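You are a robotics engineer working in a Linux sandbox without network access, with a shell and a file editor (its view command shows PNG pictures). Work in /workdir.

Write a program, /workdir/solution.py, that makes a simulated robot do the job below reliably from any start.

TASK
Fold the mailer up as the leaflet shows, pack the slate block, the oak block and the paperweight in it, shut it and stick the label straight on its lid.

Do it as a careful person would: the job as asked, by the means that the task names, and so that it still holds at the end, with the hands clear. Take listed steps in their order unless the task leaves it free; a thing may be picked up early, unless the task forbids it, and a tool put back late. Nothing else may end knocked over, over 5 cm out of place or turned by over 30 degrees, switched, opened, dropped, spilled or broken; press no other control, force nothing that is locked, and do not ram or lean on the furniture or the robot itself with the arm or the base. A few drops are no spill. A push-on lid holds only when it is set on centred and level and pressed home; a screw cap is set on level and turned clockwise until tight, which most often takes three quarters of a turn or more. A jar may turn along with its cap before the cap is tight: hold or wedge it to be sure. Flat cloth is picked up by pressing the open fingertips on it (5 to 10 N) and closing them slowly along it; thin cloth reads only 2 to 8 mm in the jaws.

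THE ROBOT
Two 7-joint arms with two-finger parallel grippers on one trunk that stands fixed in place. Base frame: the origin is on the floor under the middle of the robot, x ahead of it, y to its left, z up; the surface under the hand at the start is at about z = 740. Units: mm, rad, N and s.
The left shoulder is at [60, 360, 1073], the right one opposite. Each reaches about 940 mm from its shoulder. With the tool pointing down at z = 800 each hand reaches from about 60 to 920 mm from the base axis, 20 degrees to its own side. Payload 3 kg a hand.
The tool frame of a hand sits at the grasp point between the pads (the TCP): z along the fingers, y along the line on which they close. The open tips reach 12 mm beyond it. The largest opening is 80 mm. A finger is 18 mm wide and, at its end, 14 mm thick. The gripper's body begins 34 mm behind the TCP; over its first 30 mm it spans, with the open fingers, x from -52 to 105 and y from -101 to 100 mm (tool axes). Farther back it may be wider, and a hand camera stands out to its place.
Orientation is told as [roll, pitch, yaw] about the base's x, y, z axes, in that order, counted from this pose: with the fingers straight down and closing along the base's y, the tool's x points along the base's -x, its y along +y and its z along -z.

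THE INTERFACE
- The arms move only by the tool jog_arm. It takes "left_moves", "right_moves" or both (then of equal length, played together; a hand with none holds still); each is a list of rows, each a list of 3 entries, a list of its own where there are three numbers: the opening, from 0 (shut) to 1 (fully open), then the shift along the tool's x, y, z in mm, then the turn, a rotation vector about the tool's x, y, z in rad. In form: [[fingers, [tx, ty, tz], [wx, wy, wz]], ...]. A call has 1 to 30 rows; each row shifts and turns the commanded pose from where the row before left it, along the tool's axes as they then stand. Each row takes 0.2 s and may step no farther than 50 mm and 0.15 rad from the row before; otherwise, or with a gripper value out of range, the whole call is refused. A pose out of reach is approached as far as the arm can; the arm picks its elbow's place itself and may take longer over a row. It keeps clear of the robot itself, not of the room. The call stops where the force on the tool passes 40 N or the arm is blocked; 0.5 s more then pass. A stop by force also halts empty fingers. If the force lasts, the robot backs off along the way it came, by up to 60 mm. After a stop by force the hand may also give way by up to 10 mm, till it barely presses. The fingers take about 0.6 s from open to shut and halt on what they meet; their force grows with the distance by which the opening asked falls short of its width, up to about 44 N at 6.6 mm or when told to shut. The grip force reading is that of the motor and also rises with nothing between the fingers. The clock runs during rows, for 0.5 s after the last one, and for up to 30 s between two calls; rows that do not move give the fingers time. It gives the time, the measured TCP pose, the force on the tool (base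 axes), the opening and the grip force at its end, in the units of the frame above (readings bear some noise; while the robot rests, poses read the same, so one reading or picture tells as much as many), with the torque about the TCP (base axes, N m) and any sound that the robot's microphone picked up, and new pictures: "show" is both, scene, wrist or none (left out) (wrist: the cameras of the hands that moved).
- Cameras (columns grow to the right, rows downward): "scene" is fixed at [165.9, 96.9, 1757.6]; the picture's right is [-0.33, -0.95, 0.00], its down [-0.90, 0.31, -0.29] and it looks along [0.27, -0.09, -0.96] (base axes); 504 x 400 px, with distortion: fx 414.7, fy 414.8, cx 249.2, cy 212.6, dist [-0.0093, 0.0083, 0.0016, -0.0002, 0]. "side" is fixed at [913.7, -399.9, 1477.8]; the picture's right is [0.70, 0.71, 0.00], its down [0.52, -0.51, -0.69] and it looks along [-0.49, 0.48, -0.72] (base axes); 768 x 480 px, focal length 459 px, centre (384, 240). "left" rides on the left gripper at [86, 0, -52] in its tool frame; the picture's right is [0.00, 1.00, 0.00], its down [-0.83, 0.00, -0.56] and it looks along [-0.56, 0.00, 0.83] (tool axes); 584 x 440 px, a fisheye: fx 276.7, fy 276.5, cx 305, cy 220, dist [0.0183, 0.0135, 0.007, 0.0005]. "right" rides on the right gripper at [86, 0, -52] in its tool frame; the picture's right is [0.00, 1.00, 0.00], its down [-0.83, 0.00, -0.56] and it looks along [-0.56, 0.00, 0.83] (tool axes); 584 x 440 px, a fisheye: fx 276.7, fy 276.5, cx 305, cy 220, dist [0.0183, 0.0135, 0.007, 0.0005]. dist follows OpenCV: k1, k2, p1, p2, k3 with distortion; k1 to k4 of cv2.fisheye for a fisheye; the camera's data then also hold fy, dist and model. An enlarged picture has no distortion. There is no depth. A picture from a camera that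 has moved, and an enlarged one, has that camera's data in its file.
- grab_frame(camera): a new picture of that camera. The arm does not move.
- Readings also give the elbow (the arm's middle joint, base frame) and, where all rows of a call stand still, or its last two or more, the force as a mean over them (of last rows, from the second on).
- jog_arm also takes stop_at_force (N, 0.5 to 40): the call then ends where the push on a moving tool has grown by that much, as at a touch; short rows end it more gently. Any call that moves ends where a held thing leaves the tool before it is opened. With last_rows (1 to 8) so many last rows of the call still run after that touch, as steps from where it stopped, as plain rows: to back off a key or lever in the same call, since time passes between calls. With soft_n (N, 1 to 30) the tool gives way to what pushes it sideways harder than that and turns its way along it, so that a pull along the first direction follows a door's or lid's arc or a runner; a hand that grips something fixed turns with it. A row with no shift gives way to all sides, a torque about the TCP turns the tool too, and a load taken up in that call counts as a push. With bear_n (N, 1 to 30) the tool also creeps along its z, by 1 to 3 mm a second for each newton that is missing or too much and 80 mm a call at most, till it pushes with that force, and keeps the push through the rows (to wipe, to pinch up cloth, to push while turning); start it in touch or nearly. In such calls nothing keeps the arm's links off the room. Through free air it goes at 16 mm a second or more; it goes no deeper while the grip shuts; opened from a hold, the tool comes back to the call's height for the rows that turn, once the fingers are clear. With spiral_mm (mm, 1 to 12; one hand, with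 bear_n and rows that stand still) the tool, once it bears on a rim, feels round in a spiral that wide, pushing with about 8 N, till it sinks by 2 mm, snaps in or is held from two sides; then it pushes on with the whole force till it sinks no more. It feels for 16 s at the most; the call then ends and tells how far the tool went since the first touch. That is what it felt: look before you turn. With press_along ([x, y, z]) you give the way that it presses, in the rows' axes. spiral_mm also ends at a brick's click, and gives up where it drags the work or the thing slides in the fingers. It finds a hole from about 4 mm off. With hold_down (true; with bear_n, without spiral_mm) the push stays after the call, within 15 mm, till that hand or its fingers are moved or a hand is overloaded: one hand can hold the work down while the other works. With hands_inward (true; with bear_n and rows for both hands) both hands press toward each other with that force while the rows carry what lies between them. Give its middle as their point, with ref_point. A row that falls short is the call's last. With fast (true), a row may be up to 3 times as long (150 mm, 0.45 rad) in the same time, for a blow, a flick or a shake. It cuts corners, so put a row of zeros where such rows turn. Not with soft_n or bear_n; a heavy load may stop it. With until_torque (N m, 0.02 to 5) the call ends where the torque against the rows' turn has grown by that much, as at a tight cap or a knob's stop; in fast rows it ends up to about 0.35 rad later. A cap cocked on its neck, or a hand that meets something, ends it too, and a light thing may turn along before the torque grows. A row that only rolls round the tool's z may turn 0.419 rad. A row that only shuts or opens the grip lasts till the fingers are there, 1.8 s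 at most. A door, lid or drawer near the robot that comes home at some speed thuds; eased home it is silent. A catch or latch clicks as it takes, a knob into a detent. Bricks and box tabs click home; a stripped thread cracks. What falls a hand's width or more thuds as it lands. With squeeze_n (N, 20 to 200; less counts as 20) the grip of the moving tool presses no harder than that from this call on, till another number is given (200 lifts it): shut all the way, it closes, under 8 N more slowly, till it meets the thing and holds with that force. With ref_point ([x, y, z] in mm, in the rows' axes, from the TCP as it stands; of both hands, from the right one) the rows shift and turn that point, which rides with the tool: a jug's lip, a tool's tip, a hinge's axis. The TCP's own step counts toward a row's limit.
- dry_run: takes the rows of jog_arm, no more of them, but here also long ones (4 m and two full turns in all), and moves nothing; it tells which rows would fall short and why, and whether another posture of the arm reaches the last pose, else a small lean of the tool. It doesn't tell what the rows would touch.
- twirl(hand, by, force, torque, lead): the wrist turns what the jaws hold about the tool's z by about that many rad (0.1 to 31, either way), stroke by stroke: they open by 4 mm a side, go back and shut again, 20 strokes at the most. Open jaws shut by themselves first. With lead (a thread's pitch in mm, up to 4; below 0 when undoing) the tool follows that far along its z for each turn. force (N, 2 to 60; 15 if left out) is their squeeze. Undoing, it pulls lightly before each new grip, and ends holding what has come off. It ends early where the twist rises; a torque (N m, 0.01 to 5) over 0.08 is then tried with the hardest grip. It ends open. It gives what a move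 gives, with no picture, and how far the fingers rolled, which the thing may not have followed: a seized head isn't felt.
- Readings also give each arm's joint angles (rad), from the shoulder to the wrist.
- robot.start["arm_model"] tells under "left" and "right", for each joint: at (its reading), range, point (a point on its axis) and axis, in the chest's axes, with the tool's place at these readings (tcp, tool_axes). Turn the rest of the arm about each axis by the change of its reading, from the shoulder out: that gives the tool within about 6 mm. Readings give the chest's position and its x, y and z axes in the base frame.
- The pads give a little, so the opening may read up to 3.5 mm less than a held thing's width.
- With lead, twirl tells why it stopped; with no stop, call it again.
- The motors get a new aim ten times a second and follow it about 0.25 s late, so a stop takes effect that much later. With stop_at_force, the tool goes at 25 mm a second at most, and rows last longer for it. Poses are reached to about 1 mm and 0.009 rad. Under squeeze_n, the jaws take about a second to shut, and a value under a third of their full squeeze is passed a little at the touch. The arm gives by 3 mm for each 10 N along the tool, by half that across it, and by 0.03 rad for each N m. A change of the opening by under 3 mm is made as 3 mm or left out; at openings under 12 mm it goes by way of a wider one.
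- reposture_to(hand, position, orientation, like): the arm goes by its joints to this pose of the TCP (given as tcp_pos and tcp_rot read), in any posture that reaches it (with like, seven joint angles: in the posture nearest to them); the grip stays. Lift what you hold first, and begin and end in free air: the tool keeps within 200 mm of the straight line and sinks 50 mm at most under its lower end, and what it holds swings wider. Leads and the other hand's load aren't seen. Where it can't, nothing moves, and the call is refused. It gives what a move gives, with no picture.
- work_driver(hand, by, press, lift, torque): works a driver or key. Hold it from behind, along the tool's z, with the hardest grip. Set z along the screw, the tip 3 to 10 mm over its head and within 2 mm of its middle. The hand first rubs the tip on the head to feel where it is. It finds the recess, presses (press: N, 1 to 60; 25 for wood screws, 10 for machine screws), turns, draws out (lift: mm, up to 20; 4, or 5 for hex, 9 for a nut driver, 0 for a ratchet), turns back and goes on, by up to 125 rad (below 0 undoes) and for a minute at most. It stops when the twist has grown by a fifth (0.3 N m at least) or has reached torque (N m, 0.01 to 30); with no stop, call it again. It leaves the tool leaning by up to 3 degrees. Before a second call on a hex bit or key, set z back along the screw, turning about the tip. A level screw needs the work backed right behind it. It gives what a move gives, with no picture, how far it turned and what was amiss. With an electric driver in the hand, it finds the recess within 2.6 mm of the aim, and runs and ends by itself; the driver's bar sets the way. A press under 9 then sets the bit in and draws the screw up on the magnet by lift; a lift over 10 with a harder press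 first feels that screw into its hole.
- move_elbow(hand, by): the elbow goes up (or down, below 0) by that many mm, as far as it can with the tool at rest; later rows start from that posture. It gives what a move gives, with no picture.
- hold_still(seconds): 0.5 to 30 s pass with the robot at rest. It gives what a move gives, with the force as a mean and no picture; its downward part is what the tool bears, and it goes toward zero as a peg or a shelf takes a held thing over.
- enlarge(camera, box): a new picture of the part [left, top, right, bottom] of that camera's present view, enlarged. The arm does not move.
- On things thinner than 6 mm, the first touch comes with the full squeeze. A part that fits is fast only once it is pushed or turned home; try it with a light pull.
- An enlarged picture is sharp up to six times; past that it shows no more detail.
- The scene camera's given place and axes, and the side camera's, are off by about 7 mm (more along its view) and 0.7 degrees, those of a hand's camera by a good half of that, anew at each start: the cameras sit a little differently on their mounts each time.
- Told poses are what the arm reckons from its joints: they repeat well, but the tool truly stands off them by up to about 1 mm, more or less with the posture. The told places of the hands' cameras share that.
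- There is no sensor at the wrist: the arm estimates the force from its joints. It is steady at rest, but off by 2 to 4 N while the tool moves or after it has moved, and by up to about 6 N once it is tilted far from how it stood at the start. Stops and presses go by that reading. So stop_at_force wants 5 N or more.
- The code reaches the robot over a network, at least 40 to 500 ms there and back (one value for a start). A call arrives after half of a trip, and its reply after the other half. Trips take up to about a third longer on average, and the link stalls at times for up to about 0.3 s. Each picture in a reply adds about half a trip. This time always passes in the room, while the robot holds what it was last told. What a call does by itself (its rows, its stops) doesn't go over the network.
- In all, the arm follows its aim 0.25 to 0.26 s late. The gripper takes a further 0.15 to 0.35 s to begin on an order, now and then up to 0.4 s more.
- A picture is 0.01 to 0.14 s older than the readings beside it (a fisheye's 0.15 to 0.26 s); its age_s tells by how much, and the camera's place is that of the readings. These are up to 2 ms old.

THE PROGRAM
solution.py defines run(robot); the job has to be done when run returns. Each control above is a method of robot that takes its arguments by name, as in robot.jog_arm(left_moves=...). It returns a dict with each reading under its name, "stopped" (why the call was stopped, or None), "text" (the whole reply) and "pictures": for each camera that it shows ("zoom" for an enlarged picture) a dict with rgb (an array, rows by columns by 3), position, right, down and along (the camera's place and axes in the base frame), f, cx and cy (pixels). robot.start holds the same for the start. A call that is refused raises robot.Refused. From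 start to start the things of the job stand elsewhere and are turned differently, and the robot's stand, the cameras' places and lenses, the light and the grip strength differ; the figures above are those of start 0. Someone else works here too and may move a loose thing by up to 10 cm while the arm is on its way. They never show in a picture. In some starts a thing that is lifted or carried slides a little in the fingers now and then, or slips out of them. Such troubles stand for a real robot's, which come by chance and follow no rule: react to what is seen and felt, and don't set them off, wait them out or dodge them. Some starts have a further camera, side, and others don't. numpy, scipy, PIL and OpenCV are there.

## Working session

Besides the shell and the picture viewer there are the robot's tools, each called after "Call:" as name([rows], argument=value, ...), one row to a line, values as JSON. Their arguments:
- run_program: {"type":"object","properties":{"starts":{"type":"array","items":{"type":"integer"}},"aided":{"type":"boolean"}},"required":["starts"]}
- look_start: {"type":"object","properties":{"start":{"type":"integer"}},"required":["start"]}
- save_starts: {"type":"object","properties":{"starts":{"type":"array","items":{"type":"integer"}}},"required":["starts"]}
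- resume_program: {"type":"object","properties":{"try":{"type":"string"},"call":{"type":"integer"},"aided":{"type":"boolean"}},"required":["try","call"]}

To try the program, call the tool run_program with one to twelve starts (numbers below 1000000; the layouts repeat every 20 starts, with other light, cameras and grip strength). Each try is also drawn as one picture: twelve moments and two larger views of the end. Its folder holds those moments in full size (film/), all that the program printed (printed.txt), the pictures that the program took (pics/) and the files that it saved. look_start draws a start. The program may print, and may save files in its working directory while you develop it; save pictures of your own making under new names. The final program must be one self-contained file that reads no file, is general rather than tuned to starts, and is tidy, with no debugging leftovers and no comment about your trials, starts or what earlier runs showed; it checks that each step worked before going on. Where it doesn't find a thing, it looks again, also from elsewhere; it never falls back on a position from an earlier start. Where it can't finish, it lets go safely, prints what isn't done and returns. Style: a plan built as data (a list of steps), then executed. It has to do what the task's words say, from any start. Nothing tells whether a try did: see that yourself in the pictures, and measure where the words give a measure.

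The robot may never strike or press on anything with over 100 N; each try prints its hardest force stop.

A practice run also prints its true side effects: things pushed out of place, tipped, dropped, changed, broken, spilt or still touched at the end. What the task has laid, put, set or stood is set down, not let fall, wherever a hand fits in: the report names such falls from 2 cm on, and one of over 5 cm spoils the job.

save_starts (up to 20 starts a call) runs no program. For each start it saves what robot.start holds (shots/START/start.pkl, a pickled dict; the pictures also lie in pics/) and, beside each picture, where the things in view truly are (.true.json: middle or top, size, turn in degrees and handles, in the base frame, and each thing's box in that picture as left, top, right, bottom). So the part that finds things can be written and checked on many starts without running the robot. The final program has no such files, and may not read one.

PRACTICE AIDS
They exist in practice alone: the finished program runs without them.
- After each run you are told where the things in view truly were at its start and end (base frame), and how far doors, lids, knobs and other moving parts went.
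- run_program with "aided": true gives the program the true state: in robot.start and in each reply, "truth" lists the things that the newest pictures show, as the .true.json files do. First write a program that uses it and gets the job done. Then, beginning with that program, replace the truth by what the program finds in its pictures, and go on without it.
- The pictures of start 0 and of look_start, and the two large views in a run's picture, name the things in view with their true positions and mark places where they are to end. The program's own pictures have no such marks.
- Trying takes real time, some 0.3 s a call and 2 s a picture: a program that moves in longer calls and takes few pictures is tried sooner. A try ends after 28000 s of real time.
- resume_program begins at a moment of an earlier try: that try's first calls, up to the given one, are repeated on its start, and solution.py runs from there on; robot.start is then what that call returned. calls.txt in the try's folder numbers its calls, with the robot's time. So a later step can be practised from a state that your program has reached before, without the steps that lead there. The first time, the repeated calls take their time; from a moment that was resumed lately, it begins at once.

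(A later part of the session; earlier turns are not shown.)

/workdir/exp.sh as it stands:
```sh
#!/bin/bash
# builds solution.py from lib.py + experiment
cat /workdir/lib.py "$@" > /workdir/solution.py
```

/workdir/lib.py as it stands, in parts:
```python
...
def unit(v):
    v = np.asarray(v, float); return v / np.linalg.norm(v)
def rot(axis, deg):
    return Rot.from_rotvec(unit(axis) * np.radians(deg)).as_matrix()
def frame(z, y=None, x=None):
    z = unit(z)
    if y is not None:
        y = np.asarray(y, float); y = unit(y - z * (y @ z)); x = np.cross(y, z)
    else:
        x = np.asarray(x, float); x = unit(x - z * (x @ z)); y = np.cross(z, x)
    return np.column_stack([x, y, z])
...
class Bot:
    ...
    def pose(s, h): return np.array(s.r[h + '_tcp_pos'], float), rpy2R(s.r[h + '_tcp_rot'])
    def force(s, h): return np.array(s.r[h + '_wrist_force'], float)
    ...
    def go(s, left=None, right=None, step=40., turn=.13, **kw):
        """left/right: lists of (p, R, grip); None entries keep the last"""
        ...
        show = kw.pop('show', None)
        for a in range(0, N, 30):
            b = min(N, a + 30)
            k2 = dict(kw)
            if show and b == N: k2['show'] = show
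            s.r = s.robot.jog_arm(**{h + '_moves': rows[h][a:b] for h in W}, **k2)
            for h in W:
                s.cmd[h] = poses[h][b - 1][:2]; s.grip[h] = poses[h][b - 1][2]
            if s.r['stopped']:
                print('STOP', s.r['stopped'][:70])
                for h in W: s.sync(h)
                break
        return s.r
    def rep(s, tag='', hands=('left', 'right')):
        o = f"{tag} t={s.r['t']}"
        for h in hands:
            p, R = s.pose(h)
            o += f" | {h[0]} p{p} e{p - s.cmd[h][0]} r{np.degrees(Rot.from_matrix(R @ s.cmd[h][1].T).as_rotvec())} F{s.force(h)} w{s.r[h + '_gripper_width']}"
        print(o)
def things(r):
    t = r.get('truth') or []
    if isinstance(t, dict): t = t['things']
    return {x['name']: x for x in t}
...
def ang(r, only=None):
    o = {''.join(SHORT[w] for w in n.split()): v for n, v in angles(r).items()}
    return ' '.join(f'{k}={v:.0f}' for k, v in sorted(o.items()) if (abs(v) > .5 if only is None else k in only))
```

Call:
run_program(starts=[8], aided=true)

```text
start 8: the program ran to its end; ended at 46 s after 23 calls; force stops 0; side effects: gift mailer is still touched; picture: runs/005_start8/film.png
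truly, at the start (base frame, mm): mailer middle [555.0, 78.0, 741.0], turned -90.0 degrees; slate block middle [777.0, -94.0, 748.0], turned -9.0 degrees; mailer inside top [559.0, 78.0, 743.0], turned -90.0 degrees; oak block middle [777.0, -162.0, 748.0], turned 4.0 degrees; paperweight middle [607.0, -241.0, 749.0], turned -11.0 degrees; label middle [692.0, 383.0, 815.0], turned -107.0 degrees; mailer left front ear middle [473.0, 191.0, 741.0], turned to -0.0 degrees (shut 90.0, open 0.0); mailer left outer wall middle [556.0, 205.0, 741.0], turned to -0.0 degrees (shut 90.0, open 0.0); mailer left wall top middle [556.0, 242.0, 741.0], turned to -0.0 degrees (shut 90.0, open 0.0); mailer left inner wall middle [557.0, 278.0, 741.0], turned to -0.0 degrees (shut 90.0, open 0.0); mailer front wall middle [471.0, 78.0, 741.0], turned to 0.0 degrees (shut 90.0, open 0.0); mailer left back ear middle [640.0, 190.0, 741.0], turned to 0.0 degrees (shut 90.0, open 0.0); mailer back wall middle [640.0, 77.0, 741.0], turned to -0.0 degrees (shut 90.0, open 0.0); mailer right inner wall middle [554.0, -122.0, 741.0], turned to -0.0 degrees (shut 90.0, open 0.0); mailer right wall top middle [554.0, -86.0, 741.0], turned to -0.0 degrees (shut 90.0, open 0.0); mailer right outer wall middle [554.0, -49.0, 741.0], turned to -0.0 degrees (shut 90.0, open 0.0)
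truly, at the end (base frame, mm): mailer middle [557.0, 76.0, 741.0], turned -90.0 degrees; slate block middle [777.0, -94.0, 748.0], turned -9.0 degrees; mailer inside top [561.0, 76.0, 743.0], turned -90.0 degrees; oak block middle [777.0, -162.0, 748.0], turned 4.0 degrees; paperweight middle [607.0, -241.0, 749.0], turned -11.0 degrees; label middle [692.0, 383.0, 815.0], turned -107.0 degrees; mailer right inner wall middle [556.0, -124.0, 742.0], turned to 0.0 degrees (shut 90.0, open 0.0); mailer left outer wall middle [558.0, 203.0, 742.0], turned to 0.0 degrees (shut 90.0, open 0.0); mailer right wall top middle [556.0, -88.0, 742.0], turned to -0.0 degrees (shut 90.0, open 0.0); mailer front wall middle [473.0, 76.0, 742.0], turned to 0.0 degrees (shut 90.0, open 0.0); mailer back wall middle [642.0, 75.0, 741.0], turned to 0.0 degrees (shut 90.0, open 0.0); mailer left front ear middle [475.0, 189.0, 742.0], turned to 0.0 degrees (shut 90.0, open 0.0); mailer left back ear middle [642.0, 188.0, 742.0], turned to 0.0 degrees (shut 90.0, open 0.0); mailer right outer wall middle [556.0, -51.0, 741.0], turned to 0.0 degrees (shut 90.0, open 0.0); mailer left wall top middle [558.0, 239.0, 742.0], turned to -0.0 degrees (shut 90.0, open 0.0); mailer right back ear middle [640.0, -38.0, 742.0], turned to 0.0 degrees (shut 90.0, open 0.0)
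truly, parts that move: mailer left front ear turns from 90 (shut) to 0 (open) degrees: -0 at the start, -0 to -0 on the way, 0 at the end; mailer left outer wall turns from 90 (shut) to 0 (open) degrees: -0 at the start, -0 to -0 on the way, 0 at the end; mailer left wall top turns from 90 (shut) to 0 (open) degrees: -0 at the start, -0 to -0 on the way, -0 at the end; mailer left inner wall turns from 90 (shut) to 0 (open) degrees: -0 at the start, -0 to -0 on the way, -0 at the end; mailer front wall turns from 90 (shut) to 0 (open) degrees: 0 at the start, 0 to 0 on the way, 0 at the end; mailer left back ear turns from 90 (shut) to 0 (open) degrees: 0 at the start, 0 to 0 on the way, 0 at the end; mailer back wall turns from 90 (shut) to 0 (open) degrees: -0 at the start, -0 to -0 on the way, 0 at the end; mailer right inner wall turns from 90 (shut) to 0 (open) degrees: -0 at the start, -0 to 5 on the way, 0 at the end
hold t=6.5 | l p[556.7 115.1 757.7] e[ 1.7 -2.9 -2.3] r[ 0.2 -0.5  0.1] F[-5.2  7.3 19. ] w0.0 | r p[ 554.  -172.3  859.8] e[-1.  -0.3 -0.2] r[-0.2  0.3  0. ] F[3.3 0.1 0.2] w0.0
sp_force: 24.1
right_joint angles: [0.293, 0.297, 0.066, 2.295, -0.038, 0.557, 0.389]
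right_elbow: [222.1, -304.9, 1351.1]
left joints allow a turn about the tool's z of: [2.967, -4.363]
chest position: [-0.4, 0.0, 1073.1]
chest axes: [[1.0, 0.0, 0.0004], [0.0, 1.0, -0.0001], [-0.0004, 0.0001, 1.0]]
---- side
STOP stopped in row 7 (right hand): the force on the tool changed by as muc
STOP stopped in row 9 (right hand): the force on the tool changed by as muc
edge [242.6  26.4  12.4] 11.799999999999955
pre t=17.2 | l p[557.  114.6 757.7] e[ 2.  -3.4 -2.3] r[ 0.2 -0.5  0.1] F[-4.   6.  18.5] w0.0 | r p[ 581.2 -164.7  752.6] e[ 1.2 -1.6  0.2] r[ 0.3 -0.2 -0.1] F[ 1.8 -4.  -0.6] w0.0
a2 t=18.6 | r p[ 581.3 -164.7  757.1] e[ 1.3 -1.7 -0.1] r[ 0.3 -0.2 -0.2] F[ 1.9 -4.2 -1. ] w0.0
rO=2
a5 t=20.1 | r p[ 580.7 -164.3  763.4] e[ 0.7 -1.7 -1. ] r[ 0.2 -0.1 -0.2] F[ 0.9 -4.  -1. ] w0.0
rI=2 rO=3 rT=2
a10 t=22.0 | r p[ 580.3 -162.4  776.1] e[ 0.3 -1.4 -0.2] r[ 0.3 -0.2 -0.1] F[ 1.4 -4.6 -0.6] w0.0
rI=5 rO=4 rT=5
a20 t=25.1 | r p[ 580.  -154.8  798.7] e[ 0.   0.  -0.7] r[ 0.3 -0.2  0. ] F[ 1.1 -1.5 -0.1] w0.0

released 
---- pad
STOP stopped in row 5 (right hand): the force on the tool changed by as muc
STOP stopped in row 11 (right hand): the force on the tool changed by as mu
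edge [187.   25.7  15.1] 14.399999999999977
pre t=37.0 | l p[557.3 114.5 757.6] e[ 2.3 -3.5 -2.4] r[ 0.1 -0.6  0.1] F[-2.4  4.2 18.8] w0.0 | r p[ 580.3 -108.3  754.5] e[ 0.3 -0.8 -0.5] r[-0.   0.2  0.2] F[ 1.8 -0.6  1.6] w80.1
a2 t=38.5 | r p[ 579.7 -108.1  759.4] e[-0.3 -0.7 -0.4] r[-0.   0.2  0.2] F[ 2.   0.  -1.2] w80.1

a5 t=39.9 | r p[ 580.  -107.8  766.7] e[ 0.  -0.8 -0.3] r[-0.   0.2  0.2] F[ 0.7  0.5 -0.7] w80.1

a10 t=41.8 | r p[ 580.5 -106.   779.2] e[ 0.5 -0.6  0.3] r[-0.   0.1  0.2] F[ 1.1 -0.2 -1.9] w80.1

a20 t=45.0 | r p[580.4 -99.3 801.8] e[ 0.4 -0.1 -0.2] r[-0.   0.1  0.2] F[ 4.6  0.2 -0.3] w80.1

released
```

```bash
cd /workdir; cat $(ls -d runs/* | tail -1)/printed.txt
```

```text
hold t=6.5 | l p[556.7 115.1 757.7] e[ 1.7 -2.9 -2.3] r[ 0.2 -0.5  0.1] F[-5.2  7.3 19. ] w0.0 | r p[ 554.  -172.3  859.8] e[-1.  -0.3 -0.2] r[-0.2  0.3  0. ] F[3.3 0.1 0.2] w0.0
sp_force: 24.1
right_joint angles: [0.293, 0.297, 0.066, 2.295, -0.038, 0.557, 0.389]
right_elbow: [222.1, -304.9, 1351.1]
left joints allow a turn about the tool's z of: [2.967, -4.363]
chest position: [-0.4, 0.0, 1073.1]
chest axes: [[1.0, 0.0, 0.0004], [0.0, 1.0, -0.0001], [-0.0004, 0.0001, 1.0]]
---- side
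STOP stopped in row 7 (right hand): the force on the tool changed by as muc
STOP stopped in row 9 (right hand): the force on the tool changed by as muc
edge [242.6  26.4  12.4] 11.799999999999955
pre t=17.2 | l p[557.  114.6 757.7] e[ 2.  -3.4 -2.3] r[ 0.2 -0.5  0.1] F[-4.   6.  18.5] w0.0 | r p[ 581.2 -164.7  752.6] e[ 1.2 -1.6  0.2] r[ 0.3 -0.2 -0.1] F[ 1.8 -4.  -0.6] w0.0
a2 t=18.6 | r p[ 581.3 -164.7  757.1] e[ 1.3 -1.7 -0.1] r[ 0.3 -0.2 -0.2] F[ 1.9 -4.2 -1. ] w0.0
rO=2
a5 t=20.1 | r p[ 580.7 -164.3  763.4] e[ 0.7 -1.7 -1. ] r[ 0.2 -0.1 -0.2] F[ 0.9 -4.  -1. ] w0.0
rI=2 rO=3 rT=2
a10 t=22.0 | r p[ 580.3 -162.4  776.1] e[ 0.3 -1.4 -0.2] r[ 0.3 -0.2 -0.1] F[ 1.4 -4.6 -0.6] w0.0
rI=5 rO=4 rT=5
a20 t=25.1 | r p[ 580.  -154.8  798.7] e[ 0.   0.  -0.7] r[ 0.3 -0.2  0. ] F[ 1.1 -1.5 -0.1] w0.0

released 
---- pad
STOP stopped in row 5 (right hand): the force on the tool changed by as muc
STOP stopped in row 11 (right hand): the force on the tool changed by as mu
edge [187.   25.7  15.1] 14.399999999999977
pre t=37.0 | l p[557.3 114.5 757.6] e[ 2.3 -3.5 -2.4] r[ 0.1 -0.6  0.1] F[-2.4  4.2 18.8] w0.0 | r p[ 580.3 -108.3  754.5] e[ 0.3 -0.8 -0.5] r[-0.   0.2  0.2] F[ 1.8 -0.6  1.6] w80.1
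a2 t=38.5 | r p[ 579.7 -108.1  759.4] e[-0.3 -0.7 -0.4] r[-0.   0.2  0.2] F[ 2.   0.  -1.2] w80.1

a5 t=39.9 | r p[ 580.  -107.8  766.7] e[ 0.  -0.8 -0.3] r[-0.   0.2  0.2] F[ 0.7  0.5 -0.7] w80.1

a10 t=41.8 | r p[ 580.5 -106.   779.2] e[ 0.5 -0.6  0.3] r[-0.   0.1  0.2] F[ 1.1 -0.2 -1.9] w80.1

a20 t=45.0 | r p[580.4 -99.3 801.8] e[ 0.4 -0.1 -0.2] r[-0.   0.1  0.2] F[ 4.6  0.2 -0.3] w80.1

released 
```

```bash
cd /workdir; cat > tmp/e4.py <<'E'
def run(robot):
    b = Bot(robot); T = things(robot.start)
    m = T['mailer']; c = np.array(m['centre']); c[2] = 740; Rm = rot([0,0,1], m['yaw'])
    W = lambda *p: c + Rm @ np.array(p, float)
    RL = Rm @ frame([np.sin(.3), 0, -np.cos(.3)], x=[-1, 0, 0])
    RR = Rm @ frame([0, 0, -1], x=[0, -1, 0])
    X = 50
    b.go(left=(W(-150, 10, 120), RL, 0.), right=(W(X, -135, 120), RR, 0.))
    b.go(left=(W(-150, 10, 18), RL, 0.), right=(W(X, -135, 20), RR, 0.))
    b.go(left=[(None,)] * 5, bear_n=20, hold_down=True); b.rep('hold')
    b.go(right=(W(X, -135, 5), RR), stop_at_force=5, step=2)
    z = b.pose('right')[0][2] - 740
    b.go(right=(W(X, -135, z + .6), RR))
    b.go(right=(W(X, -115, z + .6), RR), stop_at_force=5, step=2)
    q = Rm.T @ (b.pose('right')[0] - c); print('edge', q, z)
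    b.go(right=(W(X, q[1] + 1.5, z + .6), RR), show='scene'); b.rep('pre')
    def P(a):
        a_ = np.radians(a)
        if a <= 90:
            dz = np.interp(a, [0, 30, 90], [0, 0, -10])
            return W(X, q[1] + 67 - 65.5 * np.cos(a_), z + .6 + 65.5 * np.sin(a_) + dz), RR
        return W(X, q[1] + 67 - 56 * np.cos(a_), z + 1.6 + 56 * np.sin(a_)+ np.interp(a, [90, 180], [0, 3])), RR
    last = 0
    for amax in (50, 90, 120, 150, 175):
        b.go(right=[P(a) for a in np.arange(last + 5, amax + 1, 5)], show='scene'); b.rep(f'at {amax}', ['right']); print(ang(b.r))
        last = 20
        p, _ = b.cmd['right']
        b.go(right=[(p + Rm @ [0, -30, 60], RR)] if amax > 90 else [(p + Rm @ [0, -60, 0], RR)], show='wrist'); print('  released', ang(b.r))
        b.r = robot.hold_still(seconds=8); print('  8 s later', ang(b.r))
        b.go(right=[(W(X, -140, 110), RR), (W(X, -140, 30), RR), P(20)])
E
./exp.sh tmp/e4.py
```

```text
(no output)
```

Call:
run_program(starts=[8], aided=true)

```text
start 8: the program ran to its end; ended at 97 s after 28 calls; force stops 0; side effects: gift mailer left side is still touched; picture: runs/006_start8/film.png
truly, at the start (base frame, mm): mailer middle [555.0, 78.0, 741.0], turned -90.0 degrees; slate block middle [777.0, -94.0, 748.0], turned -9.0 degrees; mailer inside top [559.0, 78.0, 743.0], turned -90.0 degrees; oak block middle [777.0, -162.0, 748.0], turned 4.0 degrees; paperweight middle [607.0, -241.0, 749.0], turned -11.0 degrees; label middle [692.0, 383.0, 815.0], turned -107.0 degrees; mailer left front ear middle [473.0, 191.0, 741.0], turned to -0.0 degrees (shut 90.0, open 0.0); mailer left outer wall middle [556.0, 205.0, 741.0], turned to -0.0 degrees (shut 90.0, open 0.0); mailer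 left wall top middle [556.0, 242.0, 741.0], turned to -0.0 degrees (shut 90.0, open 0.0); mailer left inner wall middle [557.0, 278.0, 741.0], turned to -0.0 degrees (shut 90.0, open 0.0); mailer front wall middle [471.0, 78.0, 741.0], turned to 0.0 degrees (shut 90.0, open 0.0); mailer left back ear middle [640.0, 190.0, 741.0], turned to 0.0 degrees (shut 90.0, open 0.0); mailer back wall middle [640.0, 77.0, 741.0], turned to -0.0 degrees (shut 90.0, open 0.0); mailer right inner wall middle [554.0, -122.0, 741.0], turned to -0.0 degrees (shut 90.0, open 0.0); mailer right wall top middle [554.0, -86.0, 741.0], turned to -0.0 degrees (shut 90.0, open 0.0); mailer right outer wall middle [554.0, -49.0, 741.0], turned to -0.0 degrees (shut 90.0, open 0.0)
truly, at the end (base frame, mm): mailer middle [560.0, 76.0, 742.0], turned -89.0 degrees; slate block middle [777.0, -94.0, 748.0], turned -9.0 degrees; mailer inside top [564.0, 76.0, 743.0], turned -89.0 degrees; oak block middle [777.0, -162.0, 748.0], turned 4.0 degrees; paperweight middle [607.0, -241.0, 749.0], turned -11.0 degrees; label middle [692.0, 383.0, 815.0], turned -107.0 degrees; mailer left wall top middle [559.0, 240.0, 741.0], turned to 1.1 degrees (shut 90.0, open 0.0); mailer left outer wall middle [559.0, 203.0, 741.0], turned to -0.1 degrees (shut 90.0, open 0.0); mailer left inner wall middle [558.0, 276.0, 742.0], turned to -0.0 degrees (shut 90.0, open 0.0); mailer front wall middle [476.0, 75.0, 742.0], turned to 1.0 degrees (shut 90.0, open 0.0); mailer right front ear middle [478.0, -37.0, 742.0], turned to -0.0 degrees (shut 90.0, open 0.0); mailer left back ear middle [643.0, 190.0, 742.0], turned to 0.1 degrees (shut 90.0, open 0.0); mailer left front ear middle [476.0, 188.0, 742.0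], turned to -0.0 degrees (shut 90.0, open 0.0); mailer right outer wall middle [562.0, -51.0, 742.0], turned to 0.0 degrees (shut 90.0, open 0.0); mailer left lid wing middle [727.0, 185.0, 742.0], turned to 0.1 degrees (shut 90.0, open 0.0); mailer right wall top middle [562.0, -88.0, 742.0], turned to -0.0 degrees (shut 90.0, open 0.0)
truly, parts that move: mailer left front ear turns from 90 (shut) to 0 (open) degrees: -0 at the start, -0 to -0 on the way, -0 at the end; mailer left outer wall turns from 90 (shut) to 0 (open) degrees: -0 at the start, -0.1 to -0 on the way, -0.1 at the end; mailer left wall top turns from 90 (shut) to 0 (open) degrees: -0 at the start, -0 to 1.1 on the way, 1.1 at the end; mailer left inner wall turns from 90 (shut) to 0 (open) degrees: -0 at the start, -0 to -0 on the way, -0 at the end; mailer front wall turns from 90 (shut) to 0 (open) degrees: 0 at the start, 0 to 1.1 on the way, 1 at the end; mailer left back ear turns from 90 (shut) to 0 (open) degrees: 0 at the start, 0 to 0.1 on the way, 0.1 at the end; mailer back wall turns from 90 (shut) to 0 (open) degrees: -0 at the start, -0 to -0 on the way, 0 at the end; mailer right inner wall turns from 90 (shut) to 0 (open) degrees: -0 at the start, -0 to -0 on the way, -0 at the end
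hold t=6.5 | l p[565.4 226.9 756.8] e[ 0.4 -1.1 -1.2] r[ 0.2 -0.2  0. ] F[-7.2  5.3 19.6] w0.0 | r p[418.6  27.4 759.8] e[-1.4 -0.6 -0.2] r[-0.   0.1  0.1] F[3.1 0.4 0.2] w0.0
STOP stopped in row 7 (right hand): the force on the tool changed by as muc
STOP stopped in row 7 (right hand): the force on the tool changed by as muc
edge [  50.1 -124.2   12.2] 11.700000000000045
pre t=12.5 | l p[566.6 226.5 756.8] e[ 1.6 -1.5 -1.2] r[ 0.1 -0.3  0.1] F[-4.3  3.6 18.7] w0.0 | r p[431.9  28.3 752.5] e[-0.4  0.3  0.2] r[-0.   0.1  0.2] F[ 1.4  0.4 -0.4] w0.0
at 50 t=15.3 | r p[455.3  28.4 798.7] e[-0.4  0.4 -0.4] r[-0.   0.1  0.2] F[ 0.  -0.4  0. ] w0.0
F=1 lT=1
  released F=1 lT=1
  8 s later F=1 lT=1
at 90 t=30.6 | r p[497.6  28.6 807.7] e[-0.2  0.6 -0.1] r[-0.   0.1  0.2] F[ 0.9  1.5 -0.7] w0.0
F=1 lT=1
  released F=1 lT=1
  8 s later F=1 lT=1
at 120 t=47.1 | r p[526.5  28.8 803.1] e[0.7 0.8 0.3] r[ 0.1 -0.1  0.1] F[ 0.7 -1.7 -0.3] w0.0
F=1 lT=1
  released F=1 lT=1
  8 s later F=1 lT=1
at 150 t=64.9 | r p[551.9  29.  772.7] e[  5.6   1.  -10.6] r[ 0.1 -0.2  0.1] F[ 2.2 -0.3  0.6] w0.0
F=1 lT=1
  released F=1 lT=1
  8 s later F=1 lT=1
at 175 t=85.2 | r p[559.9  29.4 754.6] e[ 6.3  1.4 -6.4] r[ 0.1 -0.2  0.1] F[-1.8 -3.4  8.8] w0.0
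F=1 lT=1
  released F=1 lT=1
  8 s later F=1 lT=1
```

```bash
cd /workdir; python3 - <<'E'
s=open('lib.py').read()
s=s.replace("""            if s.r['stopped']:
""","""            notes = [l for l in s.r['text'].split('\\n') if not l.startswith(('t:', 'left_', 'right_', 'chest', 'stopped in', 'left joints', 'right joints', 'truth', 'picture')) and l.strip()]
            if notes: print('NOTE', ' / '.join(notes)[:300])
            if s.r['stopped']:
""")
open('lib.py','w').write(s)
s=open('tmp/e4.py').read()
s=s.replace("RL = Rm @ frame([np.sin(.3), 0, -np.cos(.3)], x=[-1, 0, 0])","RL = Rm @ frame([0, -np.sin(.3), -np.cos(.3)], x=[0, 1, 0])").replace("X = 50","X = 30")
s=s.replace("W(-150, 10, 120), RL, 0.","W(20, 110, 120), RL, 1.").replace("W(-150, 10, 18), RL, 0.","W(20, 110, 18), RL, 1.").replace("(50, 90, 120, 150, 175)","(40, 70, 90, 120, 150, 175)")
open('tmp/e4.py','w').write(s)
E
./exp.sh tmp/e4.py
```

```text
(no output)
```

Call:
run_program(starts=[16], aided=true)

```text
start 16: the program ran to its end; ended at 111 s after 32 calls; force stops 0; side effects: gift mailer back is still touched; picture: runs/007_start16/film.png
truly, at the start (base frame, mm): mailer middle [525.0, 28.0, 741.0], turned -2.0 degrees; slate block middle [704.0, -99.0, 748.0], turned -112.0 degrees; mailer inside top [525.0, 32.0, 743.0], turned -2.0 degrees; oak block middle [647.0, -202.0, 748.0], turned -29.0 degrees; paperweight middle [492.0, -184.0, 749.0], turned -17.0 degrees; label middle [697.0, 447.0, 815.0], turned -111.0 degrees; mailer right lid wing middle [638.0, 192.0, 741.0], turned to 0.0 degrees (shut 90.0, open 0.0); mailer front wall middle [522.0, -57.0, 741.0], turned to 0.0 degrees (shut 90.0, open 0.0); mailer tuck flap middle [534.0,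 276.0, 741.0], turned to -0.0 degrees (shut 90.0, open 0.0); mailer lid middle [531.0, 196.0, 741.0], turned to -0.0 degrees (shut 90.0, open 0.0); mailer right front ear middle [635.0, -59.0, 741.0], turned to -0.0 degrees (shut 90.0, open 0.0); mailer right back ear middle [641.0, 108.0, 741.0], turned to 0.0 degrees (shut 90.0, open 0.0); mailer back wall middle [528.0, 113.0, 741.0], turned to -0.0 degrees (shut 90.0, open 0.0); mailer left front ear middle [409.0, -51.0, 741.0], turned to -0.0 degrees (shut 90.0, open 0.0); label feeder middle [735.0, 433.0, 777.0], turned -111.0 degrees; silver polish tin lid middle [605.0, -500.0, 879.0], turned -90.0 degrees
truly, at the end (base frame, mm): mailer middle [528.0, 27.0, 742.0], turned -2.0 degrees; slate block middle [704.0, -99.0, 748.0], turned -112.0 degrees; mailer inside top [528.0, 31.0, 743.0], turned -2.0 degrees; oak block middle [647.0, -202.0, 748.0], turned -29.0 degrees; paperweight middle [492.0, -184.0, 749.0], turned -17.0 degrees; label middle [697.0, 447.0, 815.0], turned -111.0 degrees; mailer back wall middle [531.0, 112.0, 741.0], turned to -0.1 degrees (shut 90.0, open 0.0); mailer front wall middle [525.0, -58.0, 742.0], turned to 0.2 degrees (shut 90.0, open 0.0); mailer lid middle [533.0, 195.0, 742.0], turned to 0.9 degrees (shut 90.0, open 0.0); mailer right back ear middle [643.0, 106.0, 742.0], turned to 0.2 degrees (shut 90.0, open 0.0); mailer right front ear middle [637.0, -61.0, 742.0], turned to -0.0 degrees (shut 90.0, open 0.0); mailer right lid wing middle [640.0, 191.0, 742.0], turned to 0.3 degrees (shut 90.0, open 0.0); mailer left back ear middle [418.0, 114.0, 742.0], turned to 0.2 degrees (shut 90.0, open 0.0); mailer left lid wing middle [427.0, 198.0, 742.0], turned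 to 0.2 degrees (shut 90.0, open 0.0); mailer tuck flap middle [536.0, 275.0, 743.0], turned to -0.0 degrees (shut 90.0, open 0.0); mailer left front ear middle [412.0, -53.0, 742.0], turned to -0.0 degrees (shut 90.0, open 0.0)
truly, parts that move: mailer right lid wing turns from 90 (shut) to 0 (open) degrees: 0 at the start, 0 to 0.3 on the way, 0.3 at the end; mailer front wall turns from 90 (shut) to 0 (open) degrees: 0 at the start, 0 to 12.4 on the way, 0.2 at the end; mailer tuck flap turns from 90 (shut) to 0 (open) degrees: -0 at the start, -0 to -0 on the way, -0 at the end; mailer lid turns from 90 (shut) to 0 (open) degrees: -0 at the start, -0 to 1 on the way, 0.9 at the end; mailer right front ear turns from 90 (shut) to 0 (open) degrees: -0 at the start, -0 to -0 on the way, -0 at the end; mailer right back ear turns from 90 (shut) to 0 (open) degrees: 0 at the start, 0 to 0.2 on the way, 0.2 at the end; mailer back wall turns from 90 (shut) to 0 (open) degrees: -0 at the start, -0.1 to 8.8 on the way, -0.1 at the end; mailer left front ear turns from 90 (shut) to 0 (open) degrees: -0 at the start, -0 to -0 on the way, -0 at the end
hold t=6.4 | l p[549.4 136.3 757.2] e[ 0.6 -0.9 -0.8] r[ 0.4 -0.1  0. ] F[-5.2  3.9 19.6] w79.9 | r p[ 549.6 -108.   760.2] e[-0.7 -0.   0.2] r[-0.1  0.  -0.1] F[-0.5  0.1  0.4] w0.0
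STOP stopped in row 7 (right hand): the force on the tool changed by as muc
STOP stopped in row 6 (right hand): the force on the tool changed by as muc
edge [  29.7 -128.    12.4] 12.200000000000045
pre t=12.1 | l p[549.5 136.2 757.2] e[ 0.7 -1.  -0.8] r[ 0.4 -0.1  0. ] F[-4.9  4.1 19.6] w79.9 | r p[ 550.1 -101.   752.2] e[-0.5 -1.5 -0.6] r[ 0.3 -0.  -0.2] F[-0.3 -4.2  1. ] w0.0
at 40 t=14.4 | r p[552.8 -93.4 792.9] e[ 1.7 -9.2 -0.3] r[-0.4  0.1 -0.7] F[  0.  -18.5   2.6] w0.0
B=9 F=12
  released L=1
  8 s later L=1
at 70 t=28.7 | r p[551.9 -56.6 807.7] e[-0.2 -0.2  0. ] r[ 0.3 -0.  -0.2] F[0.  1.1 0.6] w0.0
L=1
  released L=1
  8 s later L=1
at 90 t=45.4 | r p[554.  -34.5 809.1] e[ 1.1 -0.4  0.8] r[ 0.3 -0.1 -0.2] F[-1.   0.4 -0.2] w0.0
L=1
  released L=1
  8 s later L=1
at 120 t=61.8 | r p[554.5  -6.4 803.7] e[ 0.7 -0.3  0.4] r[ 0.2 -0.  -0.2] F[0.1 0.1 1. ] w0.0
L=1
  released L=1
  8 s later L=1
at 150 t=79.3 | r p[555.6  14.  784.7] e[ 1.1 -0.4  0.9] r[ 0.3 -0.  -0.2] F[ 0.1  0.6 -0.3] w0.0
L=1
  released L=1
  8 s later L=1
at 175 t=98.7 | r p[555.9  21.2 762.4] e[ 1.1 -0.5  0.9] r[ 0.3 -0.  -0.2] F[-0.1 -0.1  0.4] w0.0
L=1
  released L=1
  8 s later L=1
```

```bash
cd /workdir; python3 - <<'E'
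s=open('tmp/e4.py').read()
s=s.replace("[0, -np.sin(.3), -np.cos(.3)]","[0, -np.sin(.6), -np.cos(.6)]").replace("W(20, 110,","W(20, 45,").replace("W(20, 45, 18)","W(20, 45, 19)")
s=s.replace("np.interp(a, [90, 180], [0, 3])), RR","np.interp(a, [90, 180], [0, 3])), rot(Rm[:, 0], (a - 90) * .2) @ RR")
s=s.replace("seconds=8","seconds=4")
open('tmp/e4.py','w').write(s)
E
./exp.sh tmp/e4.py
```

```text
(no output)
```

Call:
run_program(starts=[16], aided=true)

```text
start 16: the program ran to its end; ended at 87 s after 32 calls; force stops 1, the hardest at 40 N; side effects: gift mailer is still touched; picture: runs/008_start16/film.png
truly, at the start (base frame, mm): mailer middle [525.0, 28.0, 741.0], turned -2.0 degrees; slate block middle [704.0, -99.0, 748.0], turned -112.0 degrees; mailer inside top [525.0, 32.0, 743.0], turned -2.0 degrees; oak block middle [647.0, -202.0, 748.0], turned -29.0 degrees; paperweight middle [492.0, -184.0, 749.0], turned -17.0 degrees; label middle [697.0, 447.0, 815.0], turned -111.0 degrees; mailer right lid wing middle [638.0, 192.0, 741.0], turned to 0.0 degrees (shut 90.0, open 0.0); mailer front wall middle [522.0, -57.0, 741.0], turned to 0.0 degrees (shut 90.0, open 0.0); mailer tuck flap middle [534.0, 276.0, 741.0], turned to -0.0 degrees (shut 90.0, open 0.0); mailer lid middle [531.0, 196.0, 741.0], turned to -0.0 degrees (shut 90.0, open 0.0); mailer right front ear middle [635.0, -59.0, 741.0], turned to -0.0 degrees (shut 90.0, open 0.0); mailer right back ear middle [641.0, 108.0, 741.0], turned to 0.0 degrees (shut 90.0, open 0.0); mailer back wall middle [528.0, 113.0, 741.0], turned to -0.0 degrees (shut 90.0, open 0.0); mailer left front ear middle [409.0, -51.0, 741.0], turned to -0.0 degrees (shut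 90.0, open 0.0); label feeder middle [735.0, 433.0, 777.0], turned -111.0 degrees; silver polish tin lid middle [605.0, -500.0, 879.0], turned -90.0 degrees
truly, at the end (base frame, mm): mailer middle [527.0, 25.0, 741.0], turned -2.0 degrees; slate block middle [704.0, -99.0, 748.0], turned -112.0 degrees; mailer inside top [527.0, 29.0, 743.0], turned -2.0 degrees; oak block middle [647.0, -202.0, 748.0], turned -29.0 degrees; paperweight middle [492.0, -184.0, 749.0], turned -17.0 degrees; label middle [697.0, 447.0, 815.0], turned -111.0 degrees; mailer back wall middle [530.0, 110.0, 741.0], turned to 0.0 degrees (shut 90.0, open 0.0); mailer front wall middle [524.0, -60.0, 742.0], turned to 0.4 degrees (shut 90.0, open 0.0); mailer right front ear middle [636.0, -63.0, 742.0], turned to -0.0 degrees (shut 90.0, open 0.0); mailer right back ear middle [643.0, 104.0, 742.0], turned to 0.0 degrees (shut 90.0, open 0.0); mailer right outer wall middle [654.0, 20.0, 742.0], turned to 0.0 degrees (shut 90.0, open 0.0); mailer lid middle [533.0, 193.0, 741.0], turned to -0.0 degrees (shut 90.0, open 0.0); mailer left back ear middle [417.0, 112.0, 742.0], turned to 0.0 degrees (shut 90.0, open 0.0); mailer left front ear middle [411.0, -54.0, 742.0], turned to -0.0 degrees (shut 90.0, open 0.0); mailer right lid wing middle [640.0, 189.0, 741.0], turned to 0.0 degrees (shut 90.0, open 0.0); mailer right wall top middle [691.0, 19.0, 742.0], turned to -0.0 degrees (shut 90.0, open 0.0)
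truly, parts that move: mailer right lid wing turns from 90 (shut) to 0 (open) degrees: 0 at the start, 0 to 0 on the way, 0 at the end; mailer front wall turns from 90 (shut) to 0 (open) degrees: 0 at the start, 0 to 0.4 on the way, 0.4 at the end; mailer tuck flap turns from 90 (shut) to 0 (open) degrees: -0 at the start, -0 to -0 on the way, -0 at the end; mailer lid turns from 90 (shut) to 0 (open) degrees: -0 at the start, -0 to -0 on the way, -0 at the end; mailer right front ear turns from 90 (shut) to 0 (open) degrees: -0 at the start, -0 to -0 on the way, -0 at the end; mailer right back ear turns from 90 (shut) to 0 (open) degrees: 0 at the start, 0 to 0.1 on the way, 0 at the end; mailer back wall turns from 90 (shut) to 0 (open) degrees: -0 at the start, -0 to -0 on the way, 0 at the end; mailer left front ear turns from 90 (shut) to 0 (open) degrees: -0 at the start, -0 to -0 on the way, -0 at the end
hold t=6.7 | l p[547.8  70.2 758. ] e[ 1.2 -2.1 -1. ] r[-0.  -0.1  0.2] F[-2.   6.6 19.7] w79.9 | r p[ 549.4 -107.8  760.8] e[-0.9  0.2  0.8] r[ 0.2 -0.   0. ] F[ 0.9 -0.7  1.4] w0.0
STOP stopped in row 7 (right hand): the force on the tool changed by as muc
STOP stopped in row 6 (right hand): the force on the tool changed by as muc
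edge [  29.3 -129.    12.1] 12.100000000000023
pre t=12.2 | l p[547.9  69.9 758. ] e[ 1.3 -2.4 -1. ] r[-0.  -0.1  0.2] F[-1.5  5.8 19.2] w79.9 | r p[ 551.5 -101.8  752.5] e[ 1.  -1.4 -0.2] r[-0.5  0.1 -0.1] F[-1.1 -5.1  1.6] w0.0
NOTE stops so far: 1, the hardest at 40 N
STOP stopped in row 4 (left hand): the force on the tool passed its limit a
at 40 t=13.6 | r p[ 551.6 -100.4  764.7] e[0. 0. 0.] r[0. 0. 0.] F[ 0.4  0.1 -0.1] w0.0

NOTE stops so far: 1, the hardest at 40 N
  released 
  8 s later 
NOTE stops so far: 1, the hardest at 40 N
NOTE stops so far: 1, the hardest at 40 N
at 70 t=25.6 | r p[552.4 -57.4 807.8] e[ 0.4 -0.   0.2] r[-0.2  0.   0.1] F[-0.3  0.4  0.3] w0.0

NOTE stops so far: 1, the hardest at 40 N
  released 
  8 s later 
NOTE stops so far: 1, the hardest at 40 N
NOTE stops so far: 1, the hardest at 40 N
at 90 t=36.7 | r p[552.6 -34.6 808.4] e[-0.2  0.4  0.2] r[-0.2  0.   0.1] F[0.2 0.  0.6] w0.0

NOTE stops so far: 1, the hardest at 40 N
  released 
  8 s later 
NOTE stops so far: 1, the hardest at 40 N
NOTE stops so far: 1, the hardest at 40 N
at 120 t=49.2 | r p[554.1  -6.9 803.3] e[0.3 0.1 0.1] r[-0.2  0.2  0. ] F[-0.3 -0.2  0.7] w0.0

NOTE stops so far: 1, the hardest at 40 N
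  released 
  8 s later 
NOTE stops so far: 1, the hardest at 40 N
NOTE stops so far: 1, the hardest at 40 N
at 150 t=62.6 | r p[554.5  13.4 783.6] e[-0.  -0.1 -0.1] r[-0.   0.1 -0.1] F[-0.6  0.6  0.2] w0.0

NOTE stops so far: 1, the hardest at 40 N
  released 
  8 s later 
NOTE stops so far: 1, the hardest at 40 N
NOTE stops so far: 1, the hardest at 40 N
NOTE stops so far: 1, the hardest at 40 N
at 175 t=78.8 | r p[556.7  20.  767.7] e[ 1.9 -0.8  6.3] r[ 1.5 -0.2  0.1] F[-0.9 -5.1 11.8] w0.0

NOTE stops so far: 1, the hardest at 40 N
  released 
  8 s later 
NOTE stops so far: 1, the hardest at 40 N
```

```bash
cd /workdir; sed -i "s/'truth', 'picture'/'truth', 'picture', 'stops so far'/; s/print('STOP', s.r\['stopped'\]\[:70\])/'as much as was asked' in s.r['stopped'] or print('STOP', s.r['stopped'][:200])/" lib.py
cat > tmp/e5.py <<'E'
def run(robot):
    b = Bot(robot); T = things(robot.start)
    m = T['mailer']; c = np.array(m['centre']); c[2] = 740; Rm = rot([0,0,1], m['yaw'])
    W = lambda *p: c + Rm @ np.array(p, float)
    RL = Rm @ frame([0, -np.sin(.6), -np.cos(.6)], x=[0, 1, 0])
    RR = Rm @ frame([0, 0, -1], x=[0, -1, 0])
    X = 30
    b.go(left=(W(20, 0, 120), RL, 1.), right=(W(X, -135, 120), RR, 0.))
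    b.go(left=(W(20, 0, 19), RL, 1.), right=(W(X, -135, 20), RR, 0.))
    b.go(left=[(None,)] * 5, bear_n=14, hold_down=True); b.rep('hold')
    b.go(right=(W(X, -135, 5), RR), stop_at_force=5, step=2)
    z = b.pose('right')[0][2] - 740
    b.go(right=(W(X, -135, z + .6), RR))
    b.go(right=(W(X, -115, z + .6), RR), stop_at_force=5, step=2)
    q = Rm.T @ (b.pose('right')[0] - c); print('edge', q, z)
    b.go(right=(W(X, q[1] + 2.5, z + .6), RR), show='wrist'); b.rep('pre')
    def P(a):
        a_ = np.radians(a)
        dz = np.interp(a, [0, 30, 90], [0, 0, -10])
        return W(X, q[1] + 67 - 64.5 * np.cos(a_), z + .6 + 64.5 * np.sin(a_) + dz), RR
    for a in (2, 4, 7, 10, 14, 18, 24, 30, 40, 50, 60, 75, 90):
        b.go(right=P(a))
        print(a, 'L', b.force('left'), 'R', b.force('right'), b.pose('right')[0] - b.cmd['right'][0], ang(b.r), things(b.r)['mailer']['tilt'])
    robot.grab_frame(camera='left')
    for a in (75, 60, 45, 30, 15):
        b.go(right=P(a)); print(a, 'R', b.force('right'), ang(b.r))
E
./exp.sh tmp/e5.py
```

```text
(no output)
```

Call:
run_program(starts=[16], aided=true)

```text
start 16: the program ran to its end; ended at 29 s after 26 calls; force stops 0; side effects: gift mailer is still touched; picture: runs/009_start16/film.png
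truly, at the start (base frame, mm): mailer middle [525.0, 28.0, 741.0], turned -2.0 degrees; slate block middle [704.0, -99.0, 748.0], turned -112.0 degrees; mailer inside top [525.0, 32.0, 743.0], turned -2.0 degrees; oak block middle [647.0, -202.0, 748.0], turned -29.0 degrees; paperweight middle [492.0, -184.0, 749.0], turned -17.0 degrees; label middle [697.0, 447.0, 815.0], turned -111.0 degrees; mailer right lid wing middle [638.0, 192.0, 741.0], turned to 0.0 degrees (shut 90.0, open 0.0); mailer front wall middle [522.0, -57.0, 741.0], turned to 0.0 degrees (shut 90.0, open 0.0); mailer tuck flap middle [534.0, 276.0, 741.0], turned to -0.0 degrees (shut 90.0, open 0.0); mailer lid middle [531.0, 196.0, 741.0], turned to -0.0 degrees (shut 90.0, open 0.0); mailer right front ear middle [635.0, -59.0, 741.0], turned to -0.0 degrees (shut 90.0, open 0.0); mailer right back ear middle [641.0, 108.0, 741.0], turned to 0.0 degrees (shut 90.0, open 0.0); mailer back wall middle [528.0, 113.0, 741.0], turned to -0.0 degrees (shut 90.0, open 0.0); mailer left front ear middle [409.0, -51.0, 741.0], turned to -0.0 degrees (shut 90.0, open 0.0); label feeder middle [735.0, 433.0, 777.0], turned -111.0 degrees; silver polish tin lid middle [605.0, -500.0, 879.0], turned -90.0 degrees
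truly, at the end (base frame, mm): mailer middle [526.0, 26.0, 741.0], turned -2.0 degrees; slate block middle [704.0, -99.0, 748.0], turned -112.0 degrees; mailer inside top [527.0, 30.0, 743.0], turned -2.0 degrees; oak block middle [647.0, -202.0, 748.0], turned -29.0 degrees; paperweight middle [492.0, -184.0, 749.0], turned -17.0 degrees; label middle [697.0, 447.0, 815.0], turned -111.0 degrees; mailer front wall middle [523.0, -59.0, 742.0], turned to 0.1 degrees (shut 90.0, open 0.0); mailer back wall middle [529.0, 111.0, 741.0], turned to 0.0 degrees (shut 90.0, open 0.0); mailer right front ear middle [636.0, -62.0, 742.0], turned to 0.0 degrees (shut 90.0, open 0.0); mailer right outer wall middle [653.0, 21.0, 741.0], turned to 0.0 degrees (shut 90.0, open 0.0); mailer right back ear middle [642.0, 105.0, 742.0], turned to 0.0 degrees (shut 90.0, open 0.0); mailer right wall top middle [690.0, 20.0, 742.0], turned to -0.0 degrees (shut 90.0, open 0.0); mailer left outer wall middle [399.0, 30.0, 742.0], turned to 0.0 degrees (shut 90.0, open 0.0); mailer left front ear middle [411.0, -54.0, 742.0], turned to 0.0 degrees (shut 90.0, open 0.0); mailer left back ear middle [417.0, 113.0, 742.0], turned to 0.0 degrees (shut 90.0, open 0.0); mailer lid middle [532.0, 194.0, 742.0], turned to -0.0 degrees (shut 90.0, open 0.0)
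truly, parts that move: mailer right lid wing turns from 90 (shut) to 0 (open) degrees: 0 at the start, 0 to 0 on the way, 0 at the end; mailer front wall turns from 90 (shut) to 0 (open) degrees: 0 at the start, 0 to 10.6 on the way, 0.1 at the end; mailer tuck flap turns from 90 (shut) to 0 (open) degrees: -0 at the start, -0 to -0 on the way, -0 at the end; mailer lid turns from 90 (shut) to 0 (open) degrees: -0 at the start, -0 to -0 on the way, -0 at the end; mailer right front ear turns from 90 (shut) to 0 (open) degrees: -0 at the start, -0 to -0 on the way, 0 at the end; mailer right back ear turns from 90 (shut) to 0 (open) degrees: 0 at the start, 0 to 0 on the way, 0 at the end; mailer back wall turns from 90 (shut) to 0 (open) degrees: -0 at the start, -0 to -0 on the way, 0 at the end; mailer left front ear turns from 90 (shut) to 0 (open) degrees: -0 at the start, -0 to -0 on the way, 0 at the end
hold t=6.4 | l p[546.2  25.3 758.1] e[ 1.2 -2.  -0.9] r[ 0.1 -0.1  0.2] F[-2.4  4.2 14.5] w79.9 | r p[ 549.7 -107.6  760.9] e[-0.6  0.4  0.9] r[-0.1  0.1 -0.2] F[0.1 0.2 0.9] w0.0
edge [  30.6 -128.9   12.9] 12.0
pre t=11.9 | l p[546.3  25.1 758.1] e[ 1.3 -2.2 -0.9] r[ 0.1 -0.1  0.2] F[-2.3  3.8 14.2] w79.9 | r p[ 551.1 -101.9  752.5] e[ 0.5 -2.5 -0.1] r[-0.1  0.1 -0.1] F[ 1.4 -6.   2.9] w0.0
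2 L [-2.4  3.8 14.3] R [ 2.3 -5.5  1.1] [ 0.6 -2.5 -0.5] F=2 0
4 L [-2.4  3.8 14.1] R [ 2.9 -5.5  0.3] [ 0.5 -2.8 -0.9] F=3 0
7 L [-2.4  4.  14.3] R [ 1.7 -6.5  0.3] [ 0.4 -2.8 -1.6] F=5 0
10 L [-2.3  3.9 14.2] R [ 1.3 -5.3  0.9] [-0.1 -3.  -1.3] F=8 0
14 L [-2.   3.6 13.6] R [-0.8 -6.5  0.4] [ 0.1 -3.2 -1.9] F=11 0
18 L [-2.4  3.9 14.4] R [ 0.1  0.  -0.5] [-0.5  0.  -0.6]  0
24 L [-2.   3.3 13.6] R [ 0.5  0.6 -0.4] [-0.1  0.1 -0.4]  0
30 L [-1.7  3.  13.3] R [1.2 0.7 0.4] [ 0.   0.2 -0.4]  0
40 L [-2.   3.3 13.9] R [ 0.4  0.5 -0.2] [-0.1 -0.6 -0.6]  0
50 L [-1.8  3.  13.6] R [ 1.   0.4 -0.1] [-0.4 -0.1 -0.4]  0
60 L [-1.9  3.  13.6] R [ 1.  -0.2 -0.6] [-0.7 -0.7 -0.4]  0
75 L [-1.6  2.9 13.4] R [ 0.2 -1.1 -0.2] [ 0.1  0.1 -0.5]  0
90 L [-2.2  3.6 14.6] R [1.1 0.9 0.7] [-0.1 -0.4 -0.3]  0
75 R [0.3 0.9 0. ] 
60 R [0.2 1.4 0.3] 
45 R [0.5 1.5 0.2] 
30 R [ 0.6  1.8 -0.6] 
15 R [-0.4  1.9  1.6]
```

```bash
cd /workdir; cat > tmp/e6.py <<'E'
def run(robot):
    b = Bot(robot); T = things(robot.start)
    m = T['mailer']; c = np.array(m['centre']); c[2] = 740; Rm = rot([0,0,1], m['yaw'])
    W = lambda *p: c + Rm @ np.array(p, float)
    RL = Rm @ frame([0, -np.sin(.6), -np.cos(.6)], x=[0, 1, 0])
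    RR = Rm @ frame([0, 0, -1], x=[0, -1, 0])
    def two(yA, zA, yB, zB, lean=0):
        A = np.array([-47, yA, zA]); B = np.array([47, yB, zB])
        R = frame([0, np.sin(np.radians(lean)), -np.cos(np.radians(lean))], y=A - B)
        yy = unit(A - B); zz = unit(R[:, 2] - yy * (yy @ R[:, 2])); R = frame(zz, y=yy)
        return W(*((A + B) / 2 - 12 * R[:, 2] + 9 * R[:, 0])), Rm @ R, 1.
    b.go(left=(W(0, 40, 120), RL, 1.), right=two(-130, 100, -130, 100))
    b.go(left=(W(0, 40, 19), RL, 1.), right=two(-126, 8, -126, 8))
    b.go(left=[(None,)] * 5, bear_n=20, hold_down=True); b.rep('hold')
    b.go(right=two(-126, -5, -126, -5), stop_at_force=5, step=2)
    z = b.pose('right')[0][2] - 752
    b.go(right=two(-126, z + .3, -130, z + .3))
    b.go(right=two(-110, z + .3, -114, z + .3), stop_at_force=5, step=2)
    q = Rm.T @ (b.pose('right')[0] - c); e = q[1] + 9 + 2; print('edge', e, z)
    def log(t): print(t, 'L', b.force('left'), 'R', b.force('right'), b.pose('right')[0] - b.cmd['right'][0], ang(b.r), things(b.r)['mailer']['tilt'])
    b.go(right=two(e + 3, z + .3, e - 3, z + .3), show='wrist'); log('pre')
    b.go(right=two(e + 4, z + 9, e - 3, z + .5), step=3); log('A up')
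    b.go(right=two(e + 4, z + 9, e + 4, z + .5), step=2); log('B in')
    b.go(right=two(e - 2, z + 9, e + 4, z + .5), step=2); log('A out')
    def P(a):
        a_ = np.radians(a); y = e + 67 - 64 * np.cos(a_); zz = z + 67 * np.sin(a_) - 9
        if a > 90: y = e + 67 - 56 * np.cos(a_); zz = z + 2 + 56 * np.sin(a_) + (a - 90) / 30
        return two(y - (3 if a < 30 else 0), zz + (4 if a < 30 else 0), y, zz, max(0, a - 90) * .2)
    for a in (12, 16, 20, 25, 30, 20, 10, 20, 30, 40, 50, 40, 30, 20, 10, 30, 50, 70, 90, 75, 60, 45, 30, 50, 70, 90, 105, 120, 105, 90, 75, 60, 45):
        b.go(right=P(a), step=10); log(a)
    robot.grab_frame(camera='left')
E
./exp.sh tmp/e6.py
```

```text
(no output)
```

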